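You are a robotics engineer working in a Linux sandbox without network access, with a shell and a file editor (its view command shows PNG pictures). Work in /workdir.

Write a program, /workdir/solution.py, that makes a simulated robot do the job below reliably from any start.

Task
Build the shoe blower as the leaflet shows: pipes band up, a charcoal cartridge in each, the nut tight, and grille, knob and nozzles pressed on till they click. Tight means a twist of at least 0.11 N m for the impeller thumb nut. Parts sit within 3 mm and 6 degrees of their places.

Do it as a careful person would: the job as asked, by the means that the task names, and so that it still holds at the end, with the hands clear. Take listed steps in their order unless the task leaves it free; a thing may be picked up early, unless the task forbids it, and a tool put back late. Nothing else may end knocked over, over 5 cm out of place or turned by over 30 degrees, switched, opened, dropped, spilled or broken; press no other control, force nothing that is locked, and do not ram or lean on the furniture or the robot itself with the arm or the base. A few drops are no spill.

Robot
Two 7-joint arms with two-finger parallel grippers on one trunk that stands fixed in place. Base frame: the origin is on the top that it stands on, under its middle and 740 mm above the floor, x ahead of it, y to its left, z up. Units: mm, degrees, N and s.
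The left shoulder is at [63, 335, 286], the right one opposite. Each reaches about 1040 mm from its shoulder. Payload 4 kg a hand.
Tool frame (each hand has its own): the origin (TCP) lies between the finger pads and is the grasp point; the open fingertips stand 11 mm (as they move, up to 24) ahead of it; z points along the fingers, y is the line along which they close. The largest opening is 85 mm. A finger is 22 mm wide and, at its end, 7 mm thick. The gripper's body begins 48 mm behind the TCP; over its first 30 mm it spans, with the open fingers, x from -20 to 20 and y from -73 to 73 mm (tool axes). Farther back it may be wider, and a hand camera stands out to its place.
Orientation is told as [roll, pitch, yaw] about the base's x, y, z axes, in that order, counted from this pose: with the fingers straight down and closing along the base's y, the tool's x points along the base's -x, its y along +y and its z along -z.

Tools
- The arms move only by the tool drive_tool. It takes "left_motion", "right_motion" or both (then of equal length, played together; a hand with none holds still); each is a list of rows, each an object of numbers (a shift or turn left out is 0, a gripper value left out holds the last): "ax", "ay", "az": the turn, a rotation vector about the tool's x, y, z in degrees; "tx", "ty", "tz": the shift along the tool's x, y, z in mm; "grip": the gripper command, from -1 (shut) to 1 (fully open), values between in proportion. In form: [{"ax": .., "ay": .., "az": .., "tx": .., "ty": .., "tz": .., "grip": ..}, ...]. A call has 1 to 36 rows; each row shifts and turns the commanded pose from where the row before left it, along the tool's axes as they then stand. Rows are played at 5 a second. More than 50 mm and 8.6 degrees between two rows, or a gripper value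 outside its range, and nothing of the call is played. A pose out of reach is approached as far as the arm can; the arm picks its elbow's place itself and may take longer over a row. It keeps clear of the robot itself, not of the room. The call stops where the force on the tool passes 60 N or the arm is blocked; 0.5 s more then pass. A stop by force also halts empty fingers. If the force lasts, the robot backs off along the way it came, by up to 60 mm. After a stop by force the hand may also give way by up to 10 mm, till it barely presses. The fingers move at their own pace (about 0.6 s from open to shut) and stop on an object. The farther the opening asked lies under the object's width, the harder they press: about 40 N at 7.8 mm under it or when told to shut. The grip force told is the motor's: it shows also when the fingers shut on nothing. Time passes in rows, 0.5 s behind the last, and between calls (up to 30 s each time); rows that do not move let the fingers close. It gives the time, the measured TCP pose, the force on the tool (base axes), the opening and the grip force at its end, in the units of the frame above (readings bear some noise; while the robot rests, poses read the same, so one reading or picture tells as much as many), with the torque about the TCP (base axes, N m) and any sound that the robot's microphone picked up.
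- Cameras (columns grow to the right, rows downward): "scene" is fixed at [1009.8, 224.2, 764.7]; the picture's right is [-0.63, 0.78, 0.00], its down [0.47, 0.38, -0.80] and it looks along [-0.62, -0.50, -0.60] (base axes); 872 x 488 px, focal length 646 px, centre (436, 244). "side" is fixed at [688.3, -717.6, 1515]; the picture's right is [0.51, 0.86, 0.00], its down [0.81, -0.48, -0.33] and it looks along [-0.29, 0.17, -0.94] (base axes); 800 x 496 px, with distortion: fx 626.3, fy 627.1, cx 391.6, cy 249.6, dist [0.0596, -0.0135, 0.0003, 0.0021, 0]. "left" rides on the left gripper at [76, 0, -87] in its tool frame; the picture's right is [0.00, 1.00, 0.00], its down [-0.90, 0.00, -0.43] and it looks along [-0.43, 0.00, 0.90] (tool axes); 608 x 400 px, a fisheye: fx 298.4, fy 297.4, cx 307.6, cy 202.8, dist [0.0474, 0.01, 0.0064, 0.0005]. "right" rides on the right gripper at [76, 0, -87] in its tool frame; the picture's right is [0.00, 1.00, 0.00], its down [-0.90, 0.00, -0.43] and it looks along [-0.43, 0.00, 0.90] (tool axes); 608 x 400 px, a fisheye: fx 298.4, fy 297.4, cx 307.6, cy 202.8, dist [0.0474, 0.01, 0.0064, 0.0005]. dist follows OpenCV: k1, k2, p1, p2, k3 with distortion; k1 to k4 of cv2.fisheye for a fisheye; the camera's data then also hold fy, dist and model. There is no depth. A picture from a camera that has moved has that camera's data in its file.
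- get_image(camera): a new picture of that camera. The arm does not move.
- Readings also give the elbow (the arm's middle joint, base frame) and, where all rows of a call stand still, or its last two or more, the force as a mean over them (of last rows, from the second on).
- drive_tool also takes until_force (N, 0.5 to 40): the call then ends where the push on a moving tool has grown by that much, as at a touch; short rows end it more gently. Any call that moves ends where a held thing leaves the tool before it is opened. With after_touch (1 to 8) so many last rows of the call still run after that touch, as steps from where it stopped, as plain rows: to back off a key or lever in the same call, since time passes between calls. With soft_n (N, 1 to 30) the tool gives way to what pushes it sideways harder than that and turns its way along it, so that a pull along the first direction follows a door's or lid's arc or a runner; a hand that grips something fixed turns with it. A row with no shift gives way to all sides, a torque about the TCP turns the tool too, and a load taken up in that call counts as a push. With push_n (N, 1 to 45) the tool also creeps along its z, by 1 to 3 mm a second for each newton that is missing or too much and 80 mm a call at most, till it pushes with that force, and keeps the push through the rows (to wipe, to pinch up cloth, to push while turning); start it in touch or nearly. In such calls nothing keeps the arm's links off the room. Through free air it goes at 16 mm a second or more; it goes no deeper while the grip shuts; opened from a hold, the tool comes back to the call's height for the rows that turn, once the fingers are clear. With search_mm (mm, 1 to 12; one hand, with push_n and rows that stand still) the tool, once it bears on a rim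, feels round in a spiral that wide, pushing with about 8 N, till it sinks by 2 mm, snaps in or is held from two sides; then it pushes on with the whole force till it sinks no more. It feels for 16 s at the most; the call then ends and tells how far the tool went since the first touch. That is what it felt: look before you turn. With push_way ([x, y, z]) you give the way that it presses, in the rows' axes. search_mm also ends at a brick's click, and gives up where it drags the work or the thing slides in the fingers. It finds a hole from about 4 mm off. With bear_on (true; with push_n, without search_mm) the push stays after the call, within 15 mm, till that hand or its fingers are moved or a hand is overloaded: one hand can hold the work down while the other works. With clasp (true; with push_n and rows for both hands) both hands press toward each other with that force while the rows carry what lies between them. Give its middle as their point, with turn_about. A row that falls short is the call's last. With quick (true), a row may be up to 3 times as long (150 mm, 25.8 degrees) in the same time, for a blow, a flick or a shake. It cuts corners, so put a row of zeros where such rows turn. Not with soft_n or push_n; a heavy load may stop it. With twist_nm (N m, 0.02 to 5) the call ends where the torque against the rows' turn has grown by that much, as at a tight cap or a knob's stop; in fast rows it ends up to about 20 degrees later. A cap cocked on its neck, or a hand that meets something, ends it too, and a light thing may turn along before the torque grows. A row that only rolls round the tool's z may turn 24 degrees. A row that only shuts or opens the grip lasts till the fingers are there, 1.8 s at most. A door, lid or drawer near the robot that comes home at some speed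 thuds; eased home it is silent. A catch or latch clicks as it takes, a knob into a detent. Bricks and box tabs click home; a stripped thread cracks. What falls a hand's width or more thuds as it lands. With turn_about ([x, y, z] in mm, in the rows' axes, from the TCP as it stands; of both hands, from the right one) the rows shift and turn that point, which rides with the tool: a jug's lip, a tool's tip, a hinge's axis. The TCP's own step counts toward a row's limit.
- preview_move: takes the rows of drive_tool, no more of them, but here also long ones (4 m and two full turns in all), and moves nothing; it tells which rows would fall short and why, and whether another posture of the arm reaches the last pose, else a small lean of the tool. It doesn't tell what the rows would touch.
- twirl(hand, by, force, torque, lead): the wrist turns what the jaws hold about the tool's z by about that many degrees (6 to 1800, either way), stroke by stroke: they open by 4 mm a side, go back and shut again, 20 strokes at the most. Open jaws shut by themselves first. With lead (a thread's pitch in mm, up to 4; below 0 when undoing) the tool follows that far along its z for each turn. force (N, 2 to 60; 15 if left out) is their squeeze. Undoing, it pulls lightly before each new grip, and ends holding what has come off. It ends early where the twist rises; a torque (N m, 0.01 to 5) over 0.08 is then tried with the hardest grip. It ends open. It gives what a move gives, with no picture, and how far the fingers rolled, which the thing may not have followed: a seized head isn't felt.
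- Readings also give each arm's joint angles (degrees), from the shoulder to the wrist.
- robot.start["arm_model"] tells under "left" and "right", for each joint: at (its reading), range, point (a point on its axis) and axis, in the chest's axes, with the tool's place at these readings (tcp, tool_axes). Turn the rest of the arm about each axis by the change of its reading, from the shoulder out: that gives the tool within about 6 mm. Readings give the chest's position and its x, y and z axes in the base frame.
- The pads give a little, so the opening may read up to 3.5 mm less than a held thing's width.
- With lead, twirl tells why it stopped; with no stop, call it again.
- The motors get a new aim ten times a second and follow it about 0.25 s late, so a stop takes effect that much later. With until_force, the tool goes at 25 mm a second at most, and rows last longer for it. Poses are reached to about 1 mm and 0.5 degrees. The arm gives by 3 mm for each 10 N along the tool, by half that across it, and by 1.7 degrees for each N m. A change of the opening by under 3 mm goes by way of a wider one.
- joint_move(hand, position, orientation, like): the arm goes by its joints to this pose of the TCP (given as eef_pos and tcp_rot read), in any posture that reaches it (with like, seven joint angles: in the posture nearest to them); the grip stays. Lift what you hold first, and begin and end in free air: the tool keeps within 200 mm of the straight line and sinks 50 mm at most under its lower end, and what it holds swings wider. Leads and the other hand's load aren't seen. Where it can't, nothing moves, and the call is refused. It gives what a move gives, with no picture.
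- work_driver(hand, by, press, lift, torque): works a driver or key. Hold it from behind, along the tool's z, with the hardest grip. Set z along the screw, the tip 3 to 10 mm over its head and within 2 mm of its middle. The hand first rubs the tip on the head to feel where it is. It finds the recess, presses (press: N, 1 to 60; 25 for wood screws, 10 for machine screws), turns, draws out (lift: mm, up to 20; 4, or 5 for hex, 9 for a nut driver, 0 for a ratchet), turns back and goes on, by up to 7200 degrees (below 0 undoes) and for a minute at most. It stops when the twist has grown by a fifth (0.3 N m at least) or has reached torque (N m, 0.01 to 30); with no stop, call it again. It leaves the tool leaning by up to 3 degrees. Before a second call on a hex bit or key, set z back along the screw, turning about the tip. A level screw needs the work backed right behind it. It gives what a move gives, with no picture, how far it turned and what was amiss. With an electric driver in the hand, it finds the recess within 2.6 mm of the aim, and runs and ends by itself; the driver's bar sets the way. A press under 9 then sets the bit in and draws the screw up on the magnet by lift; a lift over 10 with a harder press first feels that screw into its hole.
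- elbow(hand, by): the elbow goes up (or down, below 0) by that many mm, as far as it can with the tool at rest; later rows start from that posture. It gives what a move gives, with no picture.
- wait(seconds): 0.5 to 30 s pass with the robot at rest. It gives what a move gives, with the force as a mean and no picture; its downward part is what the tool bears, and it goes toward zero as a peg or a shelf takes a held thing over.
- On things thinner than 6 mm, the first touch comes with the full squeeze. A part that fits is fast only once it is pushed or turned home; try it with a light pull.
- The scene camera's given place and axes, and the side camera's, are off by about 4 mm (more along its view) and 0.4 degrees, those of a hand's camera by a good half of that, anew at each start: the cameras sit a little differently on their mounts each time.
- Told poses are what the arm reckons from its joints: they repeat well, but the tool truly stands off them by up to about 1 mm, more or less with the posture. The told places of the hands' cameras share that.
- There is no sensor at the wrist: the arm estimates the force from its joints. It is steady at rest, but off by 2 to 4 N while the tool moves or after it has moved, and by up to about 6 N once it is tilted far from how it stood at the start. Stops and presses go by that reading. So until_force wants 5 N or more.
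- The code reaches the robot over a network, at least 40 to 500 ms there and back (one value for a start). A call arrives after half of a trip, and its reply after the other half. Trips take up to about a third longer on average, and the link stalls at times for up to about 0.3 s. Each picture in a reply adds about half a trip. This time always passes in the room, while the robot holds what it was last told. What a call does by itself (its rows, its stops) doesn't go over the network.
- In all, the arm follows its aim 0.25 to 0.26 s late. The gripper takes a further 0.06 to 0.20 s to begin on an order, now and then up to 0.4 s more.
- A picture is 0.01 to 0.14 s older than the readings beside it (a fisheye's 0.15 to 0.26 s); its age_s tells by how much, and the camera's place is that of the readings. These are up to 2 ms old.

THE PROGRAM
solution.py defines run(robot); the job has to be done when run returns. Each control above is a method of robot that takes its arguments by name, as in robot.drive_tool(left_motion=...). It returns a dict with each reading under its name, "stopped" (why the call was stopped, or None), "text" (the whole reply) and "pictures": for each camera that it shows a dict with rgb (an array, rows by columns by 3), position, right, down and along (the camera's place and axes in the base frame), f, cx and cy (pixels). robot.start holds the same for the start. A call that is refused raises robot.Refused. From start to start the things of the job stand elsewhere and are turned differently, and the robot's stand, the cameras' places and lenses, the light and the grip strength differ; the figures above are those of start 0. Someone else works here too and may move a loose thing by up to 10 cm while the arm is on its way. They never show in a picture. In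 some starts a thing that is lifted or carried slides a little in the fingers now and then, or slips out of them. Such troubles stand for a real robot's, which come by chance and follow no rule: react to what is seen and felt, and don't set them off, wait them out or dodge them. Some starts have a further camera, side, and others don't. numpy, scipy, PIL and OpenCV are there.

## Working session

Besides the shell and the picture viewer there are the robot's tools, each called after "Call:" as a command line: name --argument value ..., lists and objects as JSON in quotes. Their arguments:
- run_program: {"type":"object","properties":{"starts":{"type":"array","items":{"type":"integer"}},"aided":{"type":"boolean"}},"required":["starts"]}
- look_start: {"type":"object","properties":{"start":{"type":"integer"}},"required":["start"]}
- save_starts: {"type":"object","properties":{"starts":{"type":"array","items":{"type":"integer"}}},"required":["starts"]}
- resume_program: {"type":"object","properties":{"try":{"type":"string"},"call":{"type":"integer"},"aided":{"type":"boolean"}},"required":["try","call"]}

Start 0 reads:
clock: 0.0
left_eef_pos: [543.1, -26.8, 289.8]
left_tcp_rot: [0.0, -0.1, 0.1]
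left_ft_force: [0.0, 0.0, 0.0]
left_torque: [0.0, 0.0, 0.0]
left_opening: 85.1
left_grasp_force: 0.0
left_joint angles: [32.0, 43.4, -11.6, 46.0, 8.0, 91.0, 139.6]
left_elbow: [307.0, 182.0, 592.1]
right_eef_pos: [441.3, -609.4, 309.2]
right_tcp_rot: [0.0, 0.1, 0.1]
right_ft_force: [0.0, 0.0, 0.0]
right_torque: [0.0, 0.0, 0.0]
right_opening: 85.1
right_grasp_force: 0.2
right_joint angles: [-19.5, 23.7, 26.3, 77.9, -10.3, 80.8, -134.5]
right_elbow: [220.0, -392.8, 669.9]
chest position: [0.0, 0.2, 285.8]
chest axes: [[1.0, 0.0, 0.0], [0.0, 1.0, 0.0], [0.0, 0.0, 1.0]]
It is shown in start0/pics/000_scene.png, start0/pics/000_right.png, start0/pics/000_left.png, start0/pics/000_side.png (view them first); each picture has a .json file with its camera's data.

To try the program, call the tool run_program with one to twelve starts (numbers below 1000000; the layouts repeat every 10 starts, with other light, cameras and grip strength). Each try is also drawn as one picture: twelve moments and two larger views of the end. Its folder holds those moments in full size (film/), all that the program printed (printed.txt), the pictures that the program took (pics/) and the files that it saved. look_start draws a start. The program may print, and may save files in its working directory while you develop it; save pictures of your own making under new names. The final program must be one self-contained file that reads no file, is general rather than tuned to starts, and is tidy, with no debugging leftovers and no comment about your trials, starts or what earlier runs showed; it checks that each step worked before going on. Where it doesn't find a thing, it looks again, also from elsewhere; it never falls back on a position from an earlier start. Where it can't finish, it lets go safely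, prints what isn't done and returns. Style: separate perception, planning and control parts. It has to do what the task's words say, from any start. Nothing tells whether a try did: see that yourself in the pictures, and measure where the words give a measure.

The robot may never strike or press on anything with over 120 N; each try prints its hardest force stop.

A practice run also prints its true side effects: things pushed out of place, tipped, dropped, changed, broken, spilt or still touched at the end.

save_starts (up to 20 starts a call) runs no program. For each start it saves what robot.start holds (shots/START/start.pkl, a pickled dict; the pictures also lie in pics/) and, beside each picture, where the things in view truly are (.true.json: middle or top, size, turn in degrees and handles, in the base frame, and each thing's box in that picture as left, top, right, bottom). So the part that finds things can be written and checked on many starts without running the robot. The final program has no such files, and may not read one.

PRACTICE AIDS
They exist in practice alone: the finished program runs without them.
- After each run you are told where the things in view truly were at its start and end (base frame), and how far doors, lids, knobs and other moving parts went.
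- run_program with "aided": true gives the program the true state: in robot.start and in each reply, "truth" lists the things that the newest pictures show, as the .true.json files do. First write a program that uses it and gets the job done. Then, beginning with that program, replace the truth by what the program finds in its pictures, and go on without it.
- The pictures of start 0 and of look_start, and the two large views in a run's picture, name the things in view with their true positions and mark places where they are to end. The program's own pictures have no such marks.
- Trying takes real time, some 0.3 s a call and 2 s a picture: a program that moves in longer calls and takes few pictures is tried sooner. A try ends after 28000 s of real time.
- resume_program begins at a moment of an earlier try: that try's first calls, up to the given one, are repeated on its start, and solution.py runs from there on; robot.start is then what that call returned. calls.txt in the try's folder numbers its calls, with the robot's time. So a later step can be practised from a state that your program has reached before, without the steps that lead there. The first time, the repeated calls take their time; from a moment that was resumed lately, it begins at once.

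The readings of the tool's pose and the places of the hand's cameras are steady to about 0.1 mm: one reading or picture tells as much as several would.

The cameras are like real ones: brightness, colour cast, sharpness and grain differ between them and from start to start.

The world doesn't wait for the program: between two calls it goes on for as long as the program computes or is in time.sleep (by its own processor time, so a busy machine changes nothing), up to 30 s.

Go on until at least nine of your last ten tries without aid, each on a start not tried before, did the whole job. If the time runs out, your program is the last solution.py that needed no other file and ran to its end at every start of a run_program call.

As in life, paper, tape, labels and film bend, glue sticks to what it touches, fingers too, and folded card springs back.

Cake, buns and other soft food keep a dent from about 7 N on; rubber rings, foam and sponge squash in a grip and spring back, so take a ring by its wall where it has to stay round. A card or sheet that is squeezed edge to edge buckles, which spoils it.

```bash
cd /workdir; ls -laR . | head -50; nproc; free -g; python3 -c "import cv2, numpy, scipy; print(cv2.__version__, numpy.__version__, scipy.__version__)"
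```

```text
.:
total 16
drwxr-xr-x  4 agent agent 4096 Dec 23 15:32 .
drwxr-xr-x 22 root  root  4096 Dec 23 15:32 ..
drwxr-xr-x  2 agent agent 4096 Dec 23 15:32 pics
drwxr-xr-x  3 agent agent 4096 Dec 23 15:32 start0

./pics:
total 8
drwxr-xr-x 2 agent agent 4096 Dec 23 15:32 .
drwxr-xr-x 4 agent agent 4096 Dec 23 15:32 ..

./start0:
total 12
drwxr-xr-x 3 agent agent 4096 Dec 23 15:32 .
drwxr-xr-x 4 agent agent 4096 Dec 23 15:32 ..
drwxr-xr-x 2 agent agent 4096 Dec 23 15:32 pics

./start0/pics:
total 1868
drwxr-xr-x 2 agent agent   4096 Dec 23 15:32 .
drwxr-xr-x 3 agent agent   4096 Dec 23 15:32 ..
-rw-r--r-- 1 agent agent    265 Jan  1  1970 000_left.json
-rw-r--r-- 1 agent agent 377638 Jan  1  1970 000_left.png
-rw-r--r-- 1 agent agent    264 Jan  1  1970 000_right.json
-rw-r--r-- 1 agent agent 370492 Jan  1  1970 000_right.png
-rw-r--r-- 1 agent agent    195 Jan  1  1970 000_scene.json
-rw-r--r-- 1 agent agent 621330 Jan  1  1970 000_scene.png
-rw-r--r-- 1 agent agent    273 Jan  1  1970 000_side.json
-rw-r--r-- 1 agent agent 509090 Jan  1  1970 000_side.png
2
               total        used        free      shared  buff/cache   available
Mem:               3           0           3           0           0           3
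Swap:              0           0           0
4.12.0 2.3.5 1.16.1
```

View /workdir/start0/pics/000_scene.png

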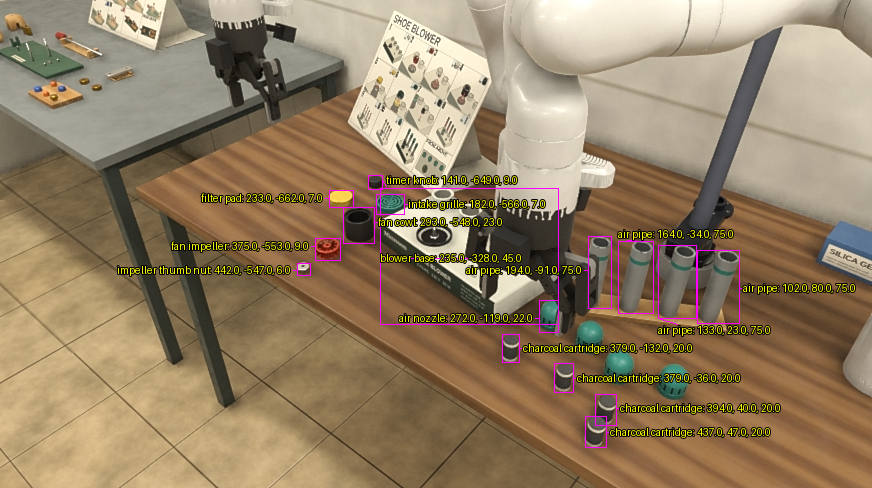

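View /workdir/start0/pics/000_right.png

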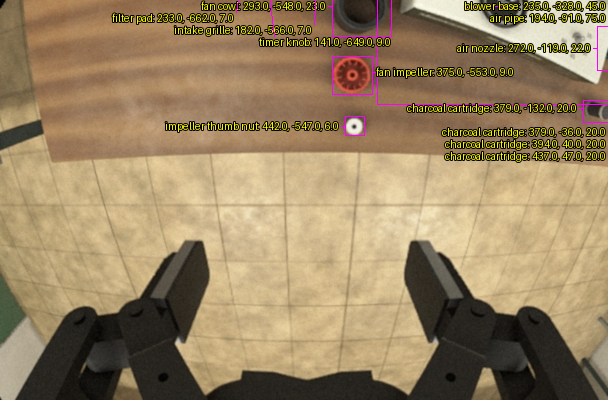

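View /workdir/start0/pics/000_left.png

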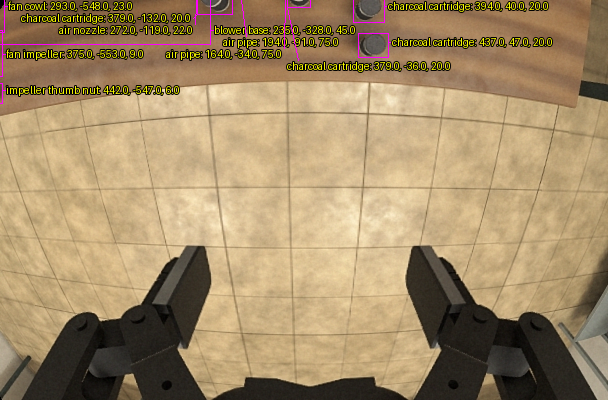

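View /workdir/start0/pics/000_side.png

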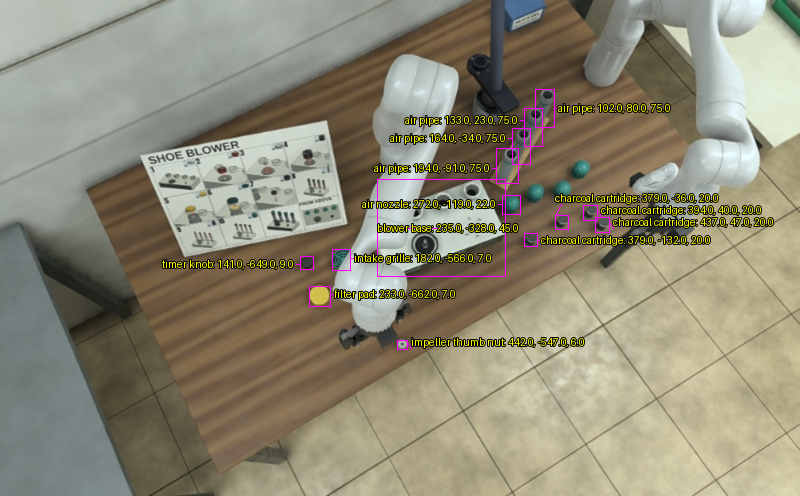

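Call:
save_starts --starts '[0,1,2,3,4,5,6,7,8,9,10,11,12,13,14,15,16,17,18,19]'

```text
shots/0: start.pkl, pics/000_scene.true.json, pics/000_right.true.json, pics/000_left.true.json, pics/000_side.true.json
shots/1: start.pkl, pics/000_scene.true.json, pics/000_right.true.json, pics/000_left.true.json, pics/000_side.true.json
shots/2: start.pkl, pics/000_scene.true.json, pics/000_right.true.json, pics/000_left.true.json, pics/000_side.true.json
shots/3: start.pkl, pics/000_scene.true.json, pics/000_right.true.json, pics/000_left.true.json, pics/000_side.true.json
shots/4: start.pkl, pics/000_scene.true.json, pics/000_right.true.json, pics/000_left.true.json, pics/000_side.true.json
shots/5: start.pkl, pics/000_scene.true.json, pics/000_right.true.json, pics/000_left.true.json, pics/000_side.true.json
shots/6: start.pkl, pics/000_scene.true.json, pics/000_right.true.json, pics/000_left.true.json, pics/000_side.true.json
shots/7: start.pkl, pics/000_scene.true.json, pics/000_right.true.json, pics/000_left.true.json, pics/000_side.true.json
shots/8: start.pkl, pics/000_scene.true.json, pics/000_right.true.json, pics/000_left.true.json, pics/000_side.true.json
shots/9: start.pkl, pics/000_scene.true.json, pics/000_right.true.json, pics/000_left.true.json, pics/000_side.true.json
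shots/10: start.pkl, pics/000_scene.true.json, pics/000_right.true.json, pics/000_left.true.json, pics/000_side.true.json
shots/11: start.pkl, pics/000_scene.true.json, pics/000_right.true.json, pics/000_left.true.json, pics/000_side.true.json
shots/12: start.pkl, pics/000_scene.true.json, pics/000_right.true.json, pics/000_left.true.json, pics/000_side.true.json
shots/13: start.pkl, pics/000_scene.true.json, pics/000_right.true.json, pics/000_left.true.json, pics/000_side.true.json
shots/14: start.pkl, pics/000_scene.true.json, pics/000_right.true.json, pics/000_left.true.json, pics/000_side.true.json
shots/15: start.pkl, pics/000_scene.true.json, pics/000_right.true.json, pics/000_left.true.json, pics/000_side.true.json
shots/16: start.pkl, pics/000_scene.true.json, pics/000_right.true.json, pics/000_left.true.json, pics/000_side.true.json
shots/17: start.pkl, pics/000_scene.true.json, pics/000_right.true.json, pics/000_left.true.json, pics/000_side.true.json
shots/18: start.pkl, pics/000_scene.true.json, pics/000_right.true.json, pics/000_left.true.json, pics/000_side.true.json
shots/19: start.pkl, pics/000_scene.true.json, pics/000_right.true.json, pics/000_left.true.json, pics/000_side.true.json
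```

```bash
cd /workdir; cat start0/pics/*.json; ls -R shots | head -40; cat shots/0/pics/*scene*.true.json
```

```text
{"position": [468.0, -27.7, 377.0], "right": [-0.0022, 1.0, 0.0009], "down": [0.9021, 0.0015, 0.4316], "along": [0.4316, 0.0017, -0.9021], "f": 298.4, "cx": 307.6, "cy": 202.8, "fy": 297.4, "dist": [0.0474, 0.01, 0.0064, 0.0005], "model": "fisheye", "age_s": 0.173}{"position": [365.9, -608.8, 396.2], "right": [-0.0018, 1.0, 0.0003], "down": [0.9032, 0.0015, 0.429], "along": [0.429, 0.0011, -0.9032], "f": 298.4, "cx": 307.6, "cy": 202.8, "fy": 297.4, "dist": [0.0474, 0.01, 0.0064, 0.0005], "model": "fisheye", "age_s": 0.237}{"position": [1009.8, 224.2, 764.7], "right": [-0.6283, 0.778, 0.0], "down": [0.4682, 0.3781, -0.7986], "along": [-0.6213, -0.5017, -0.6018], "f": 646.4, "cx": 436.0, "cy": 244.0, "age_s": 0.032}{"position": [688.3, -717.6, 1515.0], "right": [0.5051, 0.8631, 0.0], "down": [0.8133, -0.4759, -0.3348], "along": [-0.289, 0.1691, -0.9423], "f": 626.3, "cx": 391.6, "cy": 249.6, "fy": 627.1, "dist": [0.0596, -0.0135, 0.0003, 0.0021, 0], "model": "radial", "age_s": 0.033}shots:
0
1
10
11
12
13
14
15
16
17
18
19
2
3
4
5
6
7
8
9

shots/0:
pics
start.pkl

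shots/0/pics:
000_left.json
000_left.png
000_left.true.json
000_right.json
000_right.png
000_right.true.json
000_scene.json
000_scene.png
000_scene.true.json
000_side.json
000_side.png
000_side.true.json

{"time_s": 0.0, "things": [{"name": "blower base", "centre": [235.0, -328.0, 45.0], "size": [310.0, 167.0, 90.0], "yaw": 81.0, "tilt": 0, "foot_top_z": [0.0, 90.0], "box": [380, 188, 558, 324]}, {"name": "fan impeller", "centre": [375.0, -553.0, 9.0], "size": [46.0, 46.0, 18.0], "yaw": 103.0, "tilt": 0, "foot_top_z": [0.0, 18.0], "box": [315, 238, 340, 260]}, {"name": "fan cowl", "centre": [293.0, -548.0, 23.0], "size": [58.0, 58.0, 46.0], "yaw": 105.0, "tilt": 0, "foot_top_z": [0.0, 46.0], "box": [343, 207, 374, 243]}, {"name": "filter pad", "centre": [233.0, -662.0, 7.0], "size": [49.0, 49.0, 14.0], "yaw": 87.0, "tilt": 0, "foot_top_z": [0.0, 14.0], "box": [329, 190, 353, 207]}, {"name": "air pipe", "centre": [194.0, -91.0, 75.0], "size": [32.0, 32.0, 130.0], "yaw": 118.0, "tilt": 0, "foot_top_z": [10.0, 140.0], "box": [588, 236, 611, 308]}, {"name": "charcoal cartridge", "centre": [379.0, -132.0, 20.0], "size": [24.0, 24.0, 40.0], "yaw": 97.0, "tilt": 0, "foot_top_z": [0.0, 40.0], "box": [502, 334, 519, 362]}, {"name": "air pipe", "centre": [164.0, -34.0, 75.0], "size": [32.0, 32.0, 130.0], "yaw": 118.0, "tilt": 0, "foot_top_z": [10.0, 140.0], "box": [618, 241, 653, 313]}, {"name": "charcoal cartridge", "centre": [379.0, -36.0, 20.0], "size": [24.0, 24.0, 40.0], "yaw": 117.0, "tilt": 0, "foot_top_z": [0.0, 40.0], "box": [554, 363, 573, 392]}, {"name": "air pipe", "centre": [133.0, 23.0, 75.0], "size": [32.0, 32.0, 130.0], "yaw": 118.0, "tilt": 0, "foot_top_z": [10.0, 140.0], "box": [658, 245, 696, 318]}, {"name": "charcoal cartridge", "centre": [394.0, 40.0, 20.0], "size":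 [24.0, 24.0, 40.0], "yaw": 100.0, "tilt": 0, "foot_top_z": [0.0, 40.0], "box": [595, 394, 616, 425]}, {"name": "air pipe", "centre": [102.0, 80.0, 75.0], "size": [32.0, 32.0, 130.0], "yaw": 118.0, "tilt": 0, "foot_top_z": [10.0, 140.0], "box": [697, 250, 739, 323]}, {"name": "charcoal cartridge", "centre": [437.0, 47.0, 20.0], "size": [24.0, 24.0, 40.0], "yaw": 83.0, "tilt": 0, "foot_top_z": [0.0, 40.0], "box": [585, 416, 606, 447]}, {"name": "impeller thumb nut", "centre": [442.0, -547.0, 6.0], "size": [22.0, 22.0, 12.0], "yaw": 109.0, "tilt": 0, "foot_top_z": [0.0, 12.0], "box": [297, 263, 310, 275]}, {"name": "intake grille", "centre": [182.0, -566.0, 7.0], "size": [58.0, 58.0, 14.0], "yaw": 89.0, "tilt": 0, "foot_top_z": [0.0, 14.0], "box": [376, 194, 404, 214]}, {"name": "timer knob", "centre": [141.0, -649.0, 9.0], "size": [30.0, 30.0, 18.0], "yaw": 97.0, "tilt": 0, "foot_top_z": [0.0, 18.0], "box": [368, 175, 382, 189]}, {"name": "air nozzle", "centre": [272.0, -119.0, 22.0], "size": [41.0, 41.0, 44.0], "yaw": 77.0, "tilt": 0, "foot_top_z": [0.0, 45.0], "box": [539, 300, 558, 332]}]}
```

```bash
cd /workdir; python3 -c "
import pickle
s=pickle.load(open('shots/0/start.pkl','rb'))
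for k,v in s.items():
    if k=='pictures':
        for c,p in v.items(): print(c,{a:(b.shape if a=='rgb' else b) for a,b in p.items()})
    else: print(k,repr(v))
"
python3 -c "
from PIL import Image
im=Image.open('/workdir/shots/0/pics/000_side.png').crop((130,110,360,265)).resize((1380,930),Image.LANCZOS); im.save('/tmp/a.png')
im=Image.open('/workdir/shots/0/pics/000_scene.png').crop((280,0,760,460)).resize((1440,1380),Image.LANCZOS); im.save('/tmp/b.png')
"
```

```text
stopped None
text 'clock: 0.0\nleft_eef_pos: [543.1, -26.8, 289.8]\nleft_tcp_rot: [0.0, -0.1, 0.1]\nleft_ft_force: [0.0, 0.0, 0.0]\nleft_torque: [0.0, 0.0, 0.0]\nleft_opening: 85.1\nleft_grasp_force: 0.0\nleft_joint angles: [32.0, 43.4, -11.6, 46.0, 8.0, 91.0, 139.6]\nleft_elbow: [307.0, 182.0, 592.1]\nright_eef_pos: [441.3, -609.4, 309.2]\nright_tcp_rot: [0.0, 0.1, 0.1]\nright_ft_force: [0.0, 0.0, 0.0]\nright_torque: [0.0, 0.0, 0.0]\nright_opening: 85.1\nright_grasp_force: 0.2\nright_joint angles: [-19.5, 23.7, 26.3, 77.9, -10.3, 80.8, -134.5]\nright_elbow: [220.0, -392.8, 669.9]\nchest position: [0.0, 0.2, 285.8]\nchest axes: [[1.0, 0.0, 0.0], [0.0, 1.0, 0.0], [0.0, 0.0, 1.0]]'
clock 0.0
left_eef_pos [543.1, -26.8, 289.8]
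left_tcp_rot [0.0, -0.1, 0.1]
left_ft_force [0.0, 0.0, 0.0]
left_torque [0.0, 0.0, 0.0]
left_opening 85.1
left_grasp_force 0.0
left_joint angles [32.0, 43.4, -11.6, 46.0, 8.0, 91.0, 139.6]
left_elbow [307.0, 182.0, 592.1]
right_eef_pos [441.3, -609.4, 309.2]
right_tcp_rot [0.0, 0.1, 0.1]
right_ft_force [0.0, 0.0, 0.0]
right_torque [0.0, 0.0, 0.0]
right_opening 85.1
right_grasp_force 0.2
right_joint angles [-19.5, 23.7, 26.3, 77.9, -10.3, 80.8, -134.5]
right_elbow [220.0, -392.8, 669.9]
chest position [0.0, 0.2, 285.8]
chest axes [[1.0, 0.0, 0.0], [0.0, 1.0, 0.0], [0.0, 0.0, 1.0]]
scene {'position': array([1009.8,  224.2,  764.7]), 'right': array([-0.6283,  0.778 ,  0.    ]), 'down': array([ 0.4682,  0.3781, -0.7986]), 'along': array([-0.6213, -0.5017, -0.6018]), 'f': 646.4, 'cx': 436.0, 'cy': 244.0, 'age_s': 0.032, 'rgb': (488, 872, 3)}
right {'position': array([ 365.9, -608.8,  396.2]), 'right': array([-1.8e-03,  1.0e+00,  3.0e-04]), 'down': array([0.9032, 0.0015, 0.429 ]), 'along': array([ 0.429 ,  0.0011, -0.9032]), 'f': 298.4, 'cx': 307.6, 'cy': 202.8, 'fy': 297.4, 'dist': array([0.0474, 0.01  , 0.0064, 0.0005]), 'model': 'fisheye', 'age_s': 0.237, 'rgb': (400, 608, 3)}
left {'position': array([468. , -27.7, 377. ]), 'right': array([-2.2e-03,  1.0e+00,  9.0e-04]), 'down': array([0.9021, 0.0015, 0.4316]), 'along': array([ 0.4316,  0.0017, -0.9021]), 'f': 298.4, 'cx': 307.6, 'cy': 202.8, 'fy': 297.4, 'dist': array([0.0474, 0.01  , 0.0064, 0.0005]), 'model': 'fisheye', 'age_s': 0.173, 'rgb': (400, 608, 3)}
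side {'position': array([ 688.3, -717.6, 1515. ]), 'right': array([0.5051, 0.8631, 0.    ]), 'down': array([ 0.8133, -0.4759, -0.3348]), 'along': array([-0.289 ,  0.1691, -0.9423]), 'f': 626.3, 'cx': 391.6, 'cy': 249.6, 'fy': 627.1, 'dist': array([ 0.0596, -0.0135,  0.0003,  0.0021,  0.    ]), 'model': 'radial', 'age_s': 0.033, 'rgb': (496, 800, 3)}
arm_model {'left': {'at': [32.01, 43.42, -11.61, 46.04, 8.02, 91.05, 139.56], 'range': [[-175.0, 175.0], [-126.0, 126.0], [-175.0, 175.0], [2.0, 145.0], [-175.0, 175.0], [-117.0, 117.0], [-175.0, 175.0]], 'point': [[60.0, 330.0, -128.3], [62.8, 334.6, 0.0], [188.9, 263.3, 152.8], [307.4, 181.8, 306.5], [462.1, 42.1, 311.4], [542.7, -26.6, 313.5], [542.9, -26.7, 146.0]], 'axis': [[0.0, 0.0, -1.0], [0.5301, 0.8479, 0.0], [0.5829, -0.3644, 0.7263], [0.6432, 0.7531, -0.1383], [0.762, -0.6473, 0.0195], [0.6474, 0.7622, 0.0012], [0.0016, 0.0001, -1.0]], 'slides': [False, False, False, False, False, False, False], 'tcp': [543.1, -26.7, 4.0], 'tool_axes': [[-1.0, -0.0017, -0.0016], [-0.0017, 1.0, 0.0001], [0.0016, 0.0001, -1.0]]}, 'right': {'at': [-19.48, 23.66, 26.25, 77.9, -10.28, 80.85, -134.48], 'range': [[-175.0, 175.0], [-126.0, 126.0], [-175.0, 175.0], [2.0, 145.0], [-175.0, 175.0], [-117.0, 117.0], [-175.0, 175.0]], 'point': [[60.0, -330.0, -128.3], [58.2, -335.1, 0.0], [135.7, -369.2, 192.7], [219.6, -392.8, 384.3], [368.2, -535.0, 349.9], [441.7, -609.4, 332.9], [441.6, -609.3, 165.5]], 'axis': [[0.0, 0.0, 1.0], [0.3334, 0.9428, 0.0], [-0.3783, 0.1338, -0.916], [0.681, 0.7104, -0.1775], [-0.6924, 0.7036, 0.1599], [0.7126, 0.7015, -0.0013], [0.0015, 0.0003, 1.0]], 'slides': [False, False, False, False, False, False, False], 'tcp': [441.4, -609.3, 23.4], 'tool_axes': [[-1.0, -0.0012, 0.0015], [-0.0012, 1.0, -0.0003], [-0.0015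, -0.0003, -1.0]]}}
```

View /tmp/a.png

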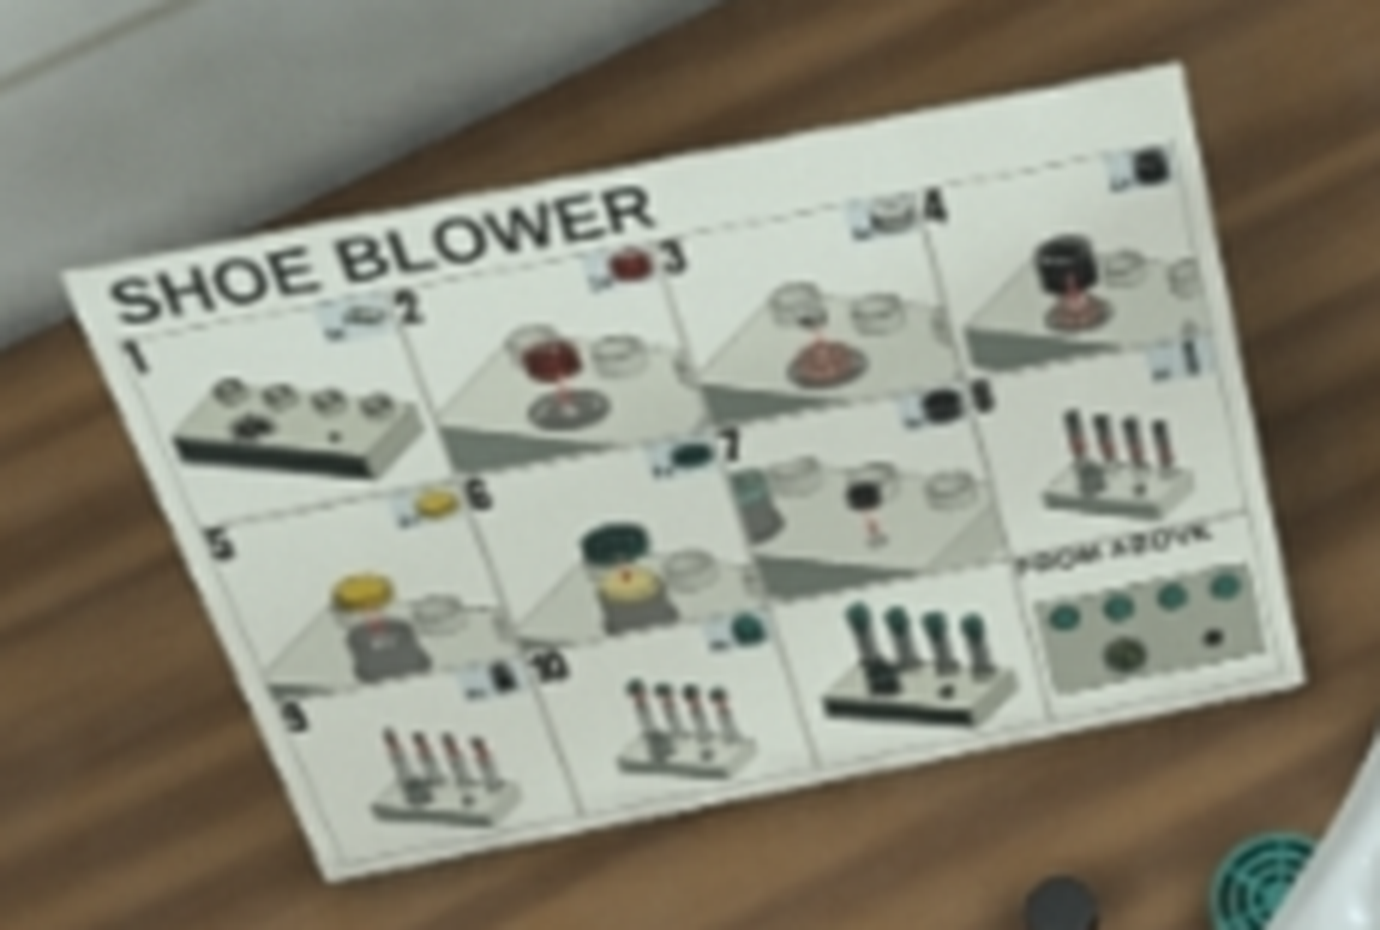

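View /tmp/b.png

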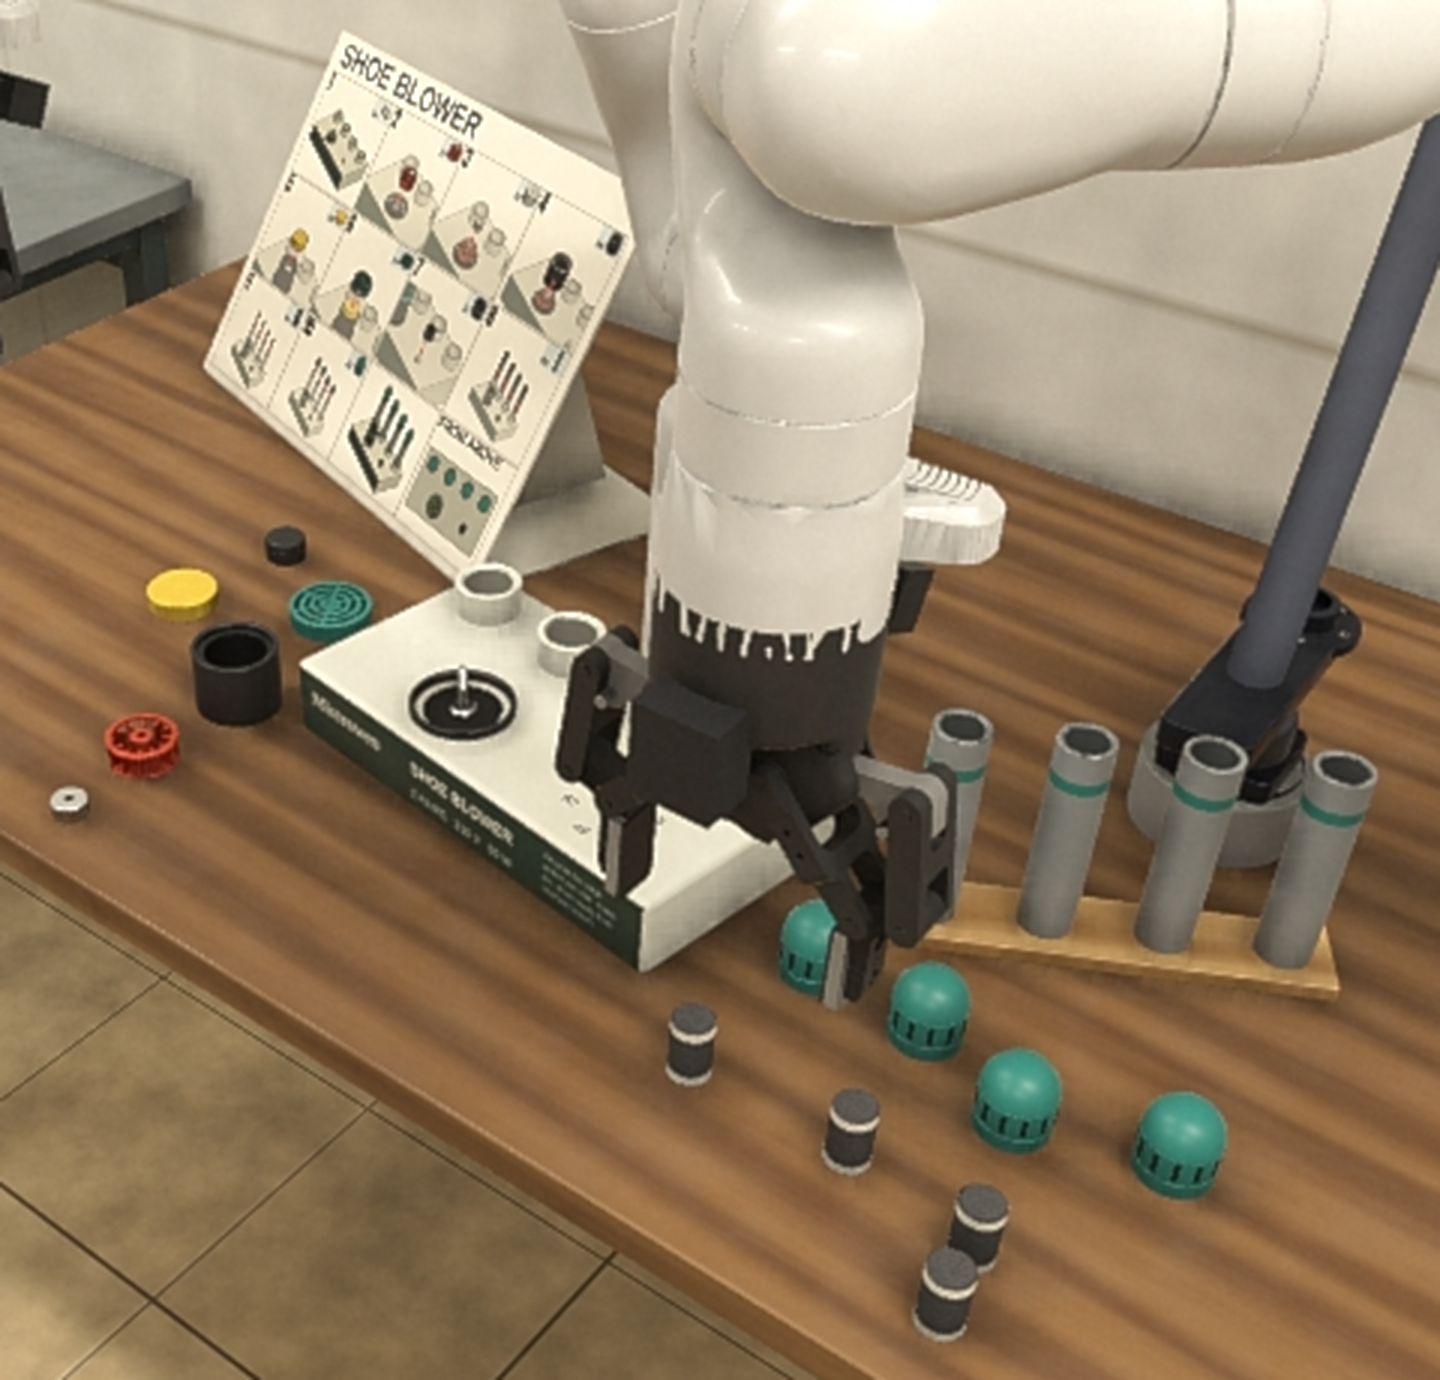

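```bash
cd /workdir; python3 -c "
from PIL import Image
for cam in ['scene','side']:
  for part in range(2):
    W=Image.new('RGB',(872*2,496*3))
    for i in range(5):
        im=Image.open(f'shots/{i+5*part}/pics/000_{cam}.png'); W.paste(im,((i%2)*872,(i//2)*496))
    W.save(f'/tmp/{cam}{part}.png')
"
python3 -c "
import json,pickle,glob
for i in range(20):
    s=pickle.load(open(f'shots/{i}/start.pkl','rb'))
    print('==',i,s['left_eef_pos'],s['left_tcp_rot'],s['right_eef_pos'],s['right_tcp_rot'],s['chest position'],s['pictures']['scene']['position'],s['pictures']['scene']['f'],s['pictures'].get('side',{}).get('position'), s['arm_model']['left']['point'][1], s['arm_model']['right']['point'][1])
    if i<11:
      T={}
      for f in glob.glob(f'shots/{i}/pics/*.true.json'):
        for t in json.load(open(f))['things']: T[(t['name'],tuple(t['centre']))]=t
      print('; '.join(f'{k[0]} {k[1]} y{v[\"yaw\"]} t{v[\"tilt\"]}' for k,v in sorted(T.items())))
"
```

```text
== 0 [543.1, -26.8, 289.8] [0.0, -0.1, 0.1] [441.3, -609.4, 309.2] [0.0, 0.1, 0.1] [0.0, 0.2, 285.8] [1009.8  224.2  764.7] 646.4 [ 688.3 -717.6 1515. ] [62.8, 334.6, 0.0] [58.2, -335.1, 0.0]
air nozzle (272.0, -119.0, 22.0) y77.0 t0; air pipe (102.0, 80.0, 75.0) y118.0 t0; air pipe (133.0, 23.0, 75.0) y118.0 t0; air pipe (164.0, -34.0, 75.0) y118.0 t0; air pipe (194.0, -91.0, 75.0) y118.0 t0; blower base (235.0, -328.0, 45.0) y81.0 t0; charcoal cartridge (379.0, -132.0, 20.0) y97.0 t0; charcoal cartridge (379.0, -36.0, 20.0) y117.0 t0; charcoal cartridge (394.0, 40.0, 20.0) y100.0 t0; charcoal cartridge (437.0, 47.0, 20.0) y83.0 t0; fan cowl (293.0, -548.0, 23.0) y105.0 t0; fan impeller (375.0, -553.0, 9.0) y103.0 t0; filter pad (233.0, -662.0, 7.0) y87.0 t0; impeller thumb nut (442.0, -547.0, 6.0) y109.0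 t0; intake grille (182.0, -566.0, 7.0) y89.0 t0; timer knob (141.0, -649.0, 9.0) y97.0 t0
== 1 [459.6, -9.7, 371.4] [0.0, 0.0, 0.0] [212.8, -780.0, 294.0] [0.0, 0.0, 0.0] [-0.0, 0.1, 285.6] [1003.7   76.6  797.5] 615.2 [ 448.5 -373.2 1204.4] [63.9, 333.7, 0.0] [56.0, -333.6, 0.0]
air nozzle (231.0, -76.0, 22.0) y87.0 t0; air pipe (117.0, -52.0, 75.0) y102.0 t0; air pipe (131.0, -116.0, 75.0) y102.0 t0; air pipe (145.0, -179.0, 75.0) y102.0 t0; air pipe (159.0, -243.0, 75.0) y102.0 t0; blower base (338.0, -346.0, 45.0) y72.0 t0; charcoal cartridge (415.0, -94.0, 20.0) y102.0 t0; charcoal cartridge (429.0, 24.0, 20.0) y84.0 t0; charcoal cartridge (462.0, -64.0, 20.0) y56.0 t0; charcoal cartridge (495.0, -120.0, 20.0) y83.0 t0; fan cowl (331.0, -578.0, 23.0) y78.0 t0; fan impeller (427.0, -563.0, 9.0) y75.0 t0; filter pad (456.0, -667.0, 7.0) y117.0 t0; impeller thumb nut (395.0, -668.0, 6.0) y84.0 t0; intake grille (247.0, -565.0, 7.0) y90.0 t0; timer knob (181.0, -556.0, 9.0) y88.0 t0
== 2 [457.9, -42.7, 366.7] [0.0, 0.0, 0.0] [430.9, -608.9, 290.0] [0.0, 0.0, 0.0] [-0.1, 0.0, 285.8] [ 828.1 -796.6  928.1] 535.4 [ 754.1 -488.7 1451.3] [63.9, 333.7, 0.0] [57.7, -334.8, 0.0]
air nozzle (243.0, -87.0, 22.0) y103.0 t0; air pipe (93.0, -184.0, 75.0) y70.0 t0; air pipe (115.0, -123.0, 75.0) y70.0 t0; air pipe (137.0, -62.0, 75.0) y70.0 t0; air pipe (158.0, 0.0, 75.0) y70.0 t0; blower base (318.0, -355.0, 45.0) y81.0 t0; charcoal cartridge (329.0, -98.0, 20.0) y100.0 t0; charcoal cartridge (382.0, -140.0, 20.0) y74.0 t0; charcoal cartridge (416.0, -5.0, 20.0) y59.0 t0; charcoal cartridge (487.0, 9.0, 20.0) y101.0 t0; fan cowl (353.0, -575.0, 23.0) y91.0 t0; fan impeller (476.0, -447.0, 9.0) y108.0 t0; filter pad (396.0, -692.0, 7.0) y107.0 t0; impeller thumb nut (468.0, -636.0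, 6.0) y123.0 t0; intake grille (243.0, -568.0, 7.0) y88.0 t0; timer knob (266.0, -706.0, 9.0) y123.0 t0
== 3 [459.1, -26.0, 371.0] [0.0, 0.0, 0.0] [464.6, -493.8, 303.8] [0.0, 0.0, 0.0] [-0.1, 0.0, 285.9] [ 927.  -895.3 1232.1] 670.4 [  27.3 -232.  1100. ] [63.2, 334.3, 0.0] [60.9, -335.3, 0.0]
air nozzle (444.0, -190.0, 22.0) y57.0 t0; air pipe (102.0, 66.0, 75.0) y112.0 t0; air pipe (126.0, 6.0, 75.0) y112.0 t0; air pipe (151.0, -54.0, 75.0) y112.0 t0; air pipe (176.0, -114.0, 75.0) y112.0 t0; blower base (295.0, -327.0, 45.0) y92.0 t0; charcoal cartridge (350.0, -111.0, 20.0) y66.0 t0; charcoal cartridge (357.0, -59.0, 20.0) y87.0 t0; charcoal cartridge (400.0, 91.0, 20.0) y118.0 t0; charcoal cartridge (497.0, -95.0, 20.0) y87.0 t0; fan cowl (356.0, -564.0, 23.0) y105.0 t0; fan impeller (467.0, -505.0, 9.0) y107.0 t0; filter pad (369.0, -686.0, 7.0) y68.0 t0; impeller thumb nut (450.0, -593.0, 6.0) y80.0 t0; intake grille (238.0, -597.0, 7.0) y87.0 t0; timer knob (174.0, -619.0, 9.0) y86.0 t0
== 4 [459.2, -20.9, 370.9] [0.0, 0.0, 0.0] [170.9, -662.1, 350.9] [-0.1, -0.1, -0.1] [0.1, 0.0, 285.7] [ 765.2 -981.2  772.2] 580.9 [ 562.5 -519.7 1128.1] [63.7, 333.9, 0.0] [56.2, -333.8, 0.0]
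air nozzle (305.0, -129.0, 22.0) y76.0 t0; air pipe (119.0, -79.0, 75.0) y80.0 t0; air pipe (130.0, -15.0, 75.0) y80.0 t0; air pipe (141.0, 49.0, 75.0) y80.0 t0; air pipe (153.0, 113.0, 75.0) y80.0 t0; blower base (241.0, -339.0, 45.0) y81.0 t0; charcoal cartridge (354.0, 49.0, 20.0) y91.0 t0; charcoal cartridge (396.0, -60.0, 20.0) y86.0 t0; charcoal cartridge (442.0, -29.0, 20.0) y109.0 t0; charcoal cartridge (450.0, -199.0, 20.0) y85.0 t0; fan cowl (300.0, -564.0, 23.0) y64.0 t0; fan impeller (399.0, -567.0, 9.0) y97.0 t0; filter pad (290.0, -678.0, 7.0) y94.0 t0; impeller thumb nut (381.0, -627.0, 6.0) y73.0 t0; intake grille (186.0, -569.0, 7.0) y102.0 t0; timer knob (110.0, -561.0, 9.0) y83.0 t0
== 5 [458.5, -31.7, 362.1] [0.0, -0.1, -0.1] [465.6, -519.3, 289.1] [0.0, -0.1, -0.1] [-0.1, -0.0, 285.9] [1027.8  264.1  776.7] 670.4 [ 700.7 -591.5 1551.6] [63.8, 333.8, 0.0] [60.3, -335.4, 0.0]
air nozzle (400.0, -246.0, 22.0) y105.0 t0; air pipe (135.0, -42.0, 75.0) y90.0 t0; air pipe (135.0, 23.0, 75.0) y90.0 t0; air pipe (135.0, 88.0, 75.0) y90.0 t0; air pipe (136.0, -107.0, 75.0) y90.0 t0; blower base (248.0, -334.0, 45.0) y101.0 t0; charcoal cartridge (269.0, -8.0, 20.0) y95.0 t0; charcoal cartridge (339.0, 22.0, 20.0) y59.0 t0; charcoal cartridge (371.0, -72.0, 20.0) y118.0 t0; charcoal cartridge (420.0, -110.0, 20.0) y60.0 t0; fan cowl (292.0, -552.0, 23.0) y80.0 t0; fan impeller (381.0, -558.0, 9.0) y56.0 t0; filter pad (414.0, -656.0, 7.0) y67.0 t0; impeller thumb nut (451.0, -557.0, 6.0) y87.0 t0; intake grille (135.0, -576.0, 7.0) y90.0 t0; timer knob (107.0, -654.0, 9.0) y100.0 t0
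== 6 [455.3, -60.4, 369.8] [0.1, 0.1, 0.1] [211.2, -780.3, 265.6] [0.1, 0.0, 0.1] [0.1, 0.2, 285.8] [850.6 203.1 863.7] 598.6 [ 589.5 -519.3 1128.4] [63.9, 333.7, 0.0] [55.6, -333.1, 0.0]
air nozzle (397.0, -201.0, 22.0) y75.0 t0; air pipe (159.0, 96.0, 75.0) y101.0 t0; air pipe (171.0, 32.0, 75.0) y101.0 t0; air pipe (183.0, -32.0, 75.0) y101.0 t0; air pipe (195.0, -96.0, 75.0) y101.0 t0; blower base (245.0, -336.0, 45.0) y91.0 t0; charcoal cartridge (344.0, -125.0, 20.0) y102.0 t0; charcoal cartridge (383.0, -30.0, 20.0) y89.0 t0; charcoal cartridge (399.0, 46.0, 20.0) y94.0 t0; charcoal cartridge (439.0, 1.0, 20.0) y123.0 t0; fan cowl (310.0, -572.0, 23.0) y99.0 t0; fan impeller (424.0, -560.0, 9.0) y96.0 t0; filter pad (308.0, -678.0, 7.0) y93.0 t0; impeller thumb nut (394.0, -654.0, 6.0) y107.0 t0; intake grille (199.0, -541.0, 7.0) y91.0 t0; timer knob (222.0, -651.0, 9.0) y104.0 t0
== 7 [457.3, 48.7, 372.0] [-0.1, 0.0, 0.1] [437.0, -392.0, 356.6] [-0.1, 0.0, 0.0] [-0.0, -0.2, 285.9] [1149.1 -188.8  712.4] 558.1 [ 600.2 -139.7 1086.6] [62.5, 334.8, 0.0] [63.9, -333.7, 0.0]
air nozzle (249.0, -59.0, 22.0) y122.0 t0; air pipe (87.0, -49.0, 75.0) y143.0 t0; air pipe (139.0, -88.0, 75.0) y143.0 t0; air pipe (190.0, -127.0, 75.0) y143.0 t0; air pipe (242.0, -166.0, 75.0) y143.0 t0; blower base (443.0, -175.0, 45.0) y132.0 t0; charcoal cartridge (131.0, 107.0, 20.0) y111.0 t0; charcoal cartridge (276.0, 140.0, 20.0) y114.0 t0; charcoal cartridge (318.0, -28.0, 20.0) y150.0 t0; charcoal cartridge (326.0, 49.0, 20.0) y110.0 t0; fan cowl (599.0, -315.0, 23.0) y126.0 t0; fan impeller (680.0, -240.0, 9.0) y120.0 t0; filter pad (523.0, -409.0, 7.0) y128.0 t0; impeller thumb nut (697.0, -314.0, 6.0) y112.0 t0; intake grille (413.0, -368.0, 7.0) y119.0 t0; timer knob (447.0, -447.0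, 9.0) y150.0 t0
== 8 [457.9, -34.0, 371.3] [0.0, 0.0, 0.0] [449.3, -583.4, 262.4] [0.0, 0.0, 0.0] [0.1, 0.1, 285.8] [872.6 307.7 730.9] 575.5 [ 627.3 -184.4 1115.6] [63.2, 334.3, 0.0] [58.5, -335.2, 0.0]
air nozzle (301.0, -120.0, 22.0) y59.0 t0; air pipe (158.0, 53.0, 75.0) y93.0 t0; air pipe (161.0, -12.0, 75.0) y93.0 t0; air pipe (164.0, -77.0, 75.0) y93.0 t0; air pipe (167.0, -142.0, 75.0) y93.0 t0; blower base (258.0, -358.0, 45.0) y87.0 t0; charcoal cartridge (366.0, -42.0, 20.0) y123.0 t0; charcoal cartridge (417.0, -125.0, 20.0) y82.0 t0; charcoal cartridge (421.0, 106.0, 20.0) y112.0 t0; charcoal cartridge (442.0, 20.0, 20.0) y84.0 t0; fan cowl (297.0, -573.0, 23.0) y89.0 t0; fan impeller (439.0, -501.0, 9.0) y97.0 t0; filter pad (403.0, -603.0, 7.0) y95.0 t0; impeller thumb nut (355.0, -671.0, 6.0) y67.0 t0; intake grille (213.0, -569.0, 7.0) y88.0 t0; timer knob (188.0, -683.0, 9.0) y78.0 t0
== 9 [453.2, -78.0, 371.5] [0.0, -0.1, 0.0] [425.2, -545.5, 289.1] [0.0, 0.1, 0.1] [0.1, -0.0, 285.8] [ 821.6 -962.6  893.2] 540.5 [ 512.  -548.7 1200.7] [64.0, 333.6, 0.0] [59.3, -335.3, 0.0]
air nozzle (431.0, -216.0, 22.0) y66.0 t0; air pipe (104.0, -197.0, 75.0) y83.0 t0; air pipe (112.0, -133.0, 75.0) y83.0 t0; air pipe (120.0, -68.0, 75.0) y83.0 t0; air pipe (127.0, -4.0, 75.0) y83.0 t0; blower base (279.0, -354.0, 45.0) y84.0 t0; charcoal cartridge (324.0, -117.0, 20.0) y116.0 t0; charcoal cartridge (349.0, 23.0, 20.0) y100.0 t0; charcoal cartridge (441.0, -57.0, 20.0) y51.0 t0; charcoal cartridge (480.0, 18.0, 20.0) y59.0 t0; fan cowl (342.0, -565.0, 23.0) y90.0 t0; fan impeller (465.0, -438.0, 9.0) y97.0 t0; filter pad (278.0, -669.0, 7.0) y90.0 t0; impeller thumb nut (494.0, -606.0, 6.0) y94.0 t0; intake grille (253.0, -579.0, 7.0) y92.0 t0; timer knob (209.0, -648.0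, 9.0) y65.0 t0
== 10 [457.5, -46.1, 371.0] [0.0, 0.0, 0.0] [494.4, -602.4, 276.4] [0.0, 0.0, 0.0] [-0.1, 0.1, 285.8] [1319.1  361.6  899.9] 670.4 [ 738.4 -432.3 1174.3] [63.8, 333.8, 0.0] [58.7, -335.2, 0.0]
air nozzle (272.0, -119.0, 22.0) y77.0 t0; air pipe (102.0, 80.0, 75.0) y118.0 t0; air pipe (133.0, 23.0, 75.0) y118.0 t0; air pipe (164.0, -34.0, 75.0) y118.0 t0; air pipe (194.0, -91.0, 75.0) y118.0 t0; blower base (235.0, -328.0, 45.0) y81.0 t0; charcoal cartridge (379.0, -132.0, 20.0) y97.0 t0; charcoal cartridge (379.0, -36.0, 20.0) y117.0 t0; charcoal cartridge (394.0, 40.0, 20.0) y100.0 t0; charcoal cartridge (437.0, 47.0, 20.0) y83.0 t0; fan cowl (293.0, -548.0, 23.0) y105.0 t0; fan impeller (375.0, -553.0, 9.0) y103.0 t0; filter pad (233.0, -662.0, 7.0) y87.0 t0; impeller thumb nut (442.0, -547.0, 6.0) y109.0 t0; intake grille (182.0, -566.0, 7.0) y89.0 t0; timer knob (141.0, -649.0, 9.0) y97.0 t0
== 11 [452.1, -83.8, 308.1] [-0.1, 0.0, 0.0] [170.7, -662.3, 362.9] [0.0, 0.0, 0.0] [-0.1, -0.2, 285.8] [  413.7 -1034.7   947.7] 504.7 [ 544.7 -404.5 1184.5] [63.6, 334.0, 0.0] [55.6, -333.2, 0.0]
== 12 [458.1, -34.9, 367.0] [-0.1, 0.1, 0.0] [434.4, -495.3, 351.6] [-0.1, -0.1, 0.0] [-0.0, -0.1, 285.7] [1003.5 -939.8 1195.5] 670.4 [ 499.2 -414.1 1155.1] [63.8, 333.8, 0.0] [60.8, -335.3, 0.0]
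== 13 [451.7, -85.5, 297.2] [-0.1, 0.0, 0.1] [363.1, -534.0, 371.2] [0.0, 0.0, 0.0] [0.2, 0.0, 285.7] [ 882.6 -932.  1234.5] 670.4 [ 584.6 -245.2 1131.6] [63.6, 334.0, 0.0] [58.9, -335.3, 0.0]
== 14 [456.1, -58.9, 371.2] [0.0, 0.0, 0.0] [467.2, -590.0, 291.9] [0.0, -0.1, 0.0] [-0.0, 0.0, 285.9] [ 1122.3 -1018.4  1002. ] 670.4 [ 158.  -314.3 1518.9] [63.9, 333.7, 0.0] [58.7, -335.2, 0.0]
== 15 [457.1, -48.7, 370.9] [0.0, 0.0, 0.0] [362.7, -476.6, 343.9] [0.0, 0.0, 0.0] [0.0, 0.1, 285.8] [  804.7 -1069.8   844.4] 591.6 [ 707.6 -513.1 1193.7] [63.9, 333.7, 0.0] [60.0, -335.4, 0.0]
== 16 [458.7, -32.5, 371.0] [0.0, 0.0, 0.0] [447.2, -552.9, 304.0] [0.0, 0.0, 0.0] [0.1, 0.0, 285.9] [ 1140.  -1227.5   821.2] 670.4 [ 609.  -631.6 1098.2] [63.2, 334.3, 0.0] [59.2, -335.3, 0.0]
== 17 [541.8, -40.2, 293.9] [0.0, 0.0, 0.0] [391.7, -423.1, 292.9] [0.0, 0.2, -0.3] [0.0, 0.0, 285.9] [1118.6 -292.4  732.2] 531.4 [ 216.3   70.6 1070. ] [63.2, 334.3, 0.0] [64.2, -333.4, 0.0]
== 18 [454.3, -70.4, 371.2] [0.0, 0.0, 0.0] [393.9, -544.7, 343.3] [-0.1, 0.0, 0.1] [0.0, -0.1, 285.9] [ 1042.9 -1028.2  1079. ] 670.4 [ 376.6 -159.6 1146.2] [63.9, 333.7, 0.0] [59.2, -335.3, 0.0]
== 19 [459.9, -12.4, 371.1] [0.0, 0.0, 0.0] [402.6, -481.2, 368.8] [0.0, 0.0, 0.0] [0.0, -0.2, 286.0] [ 803.8  475.  1245.5] 670.4 [ 745.8 -658.6 1494.5] [63.5, 334.0, 0.0] [60.8, -335.3, 0.0]
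```

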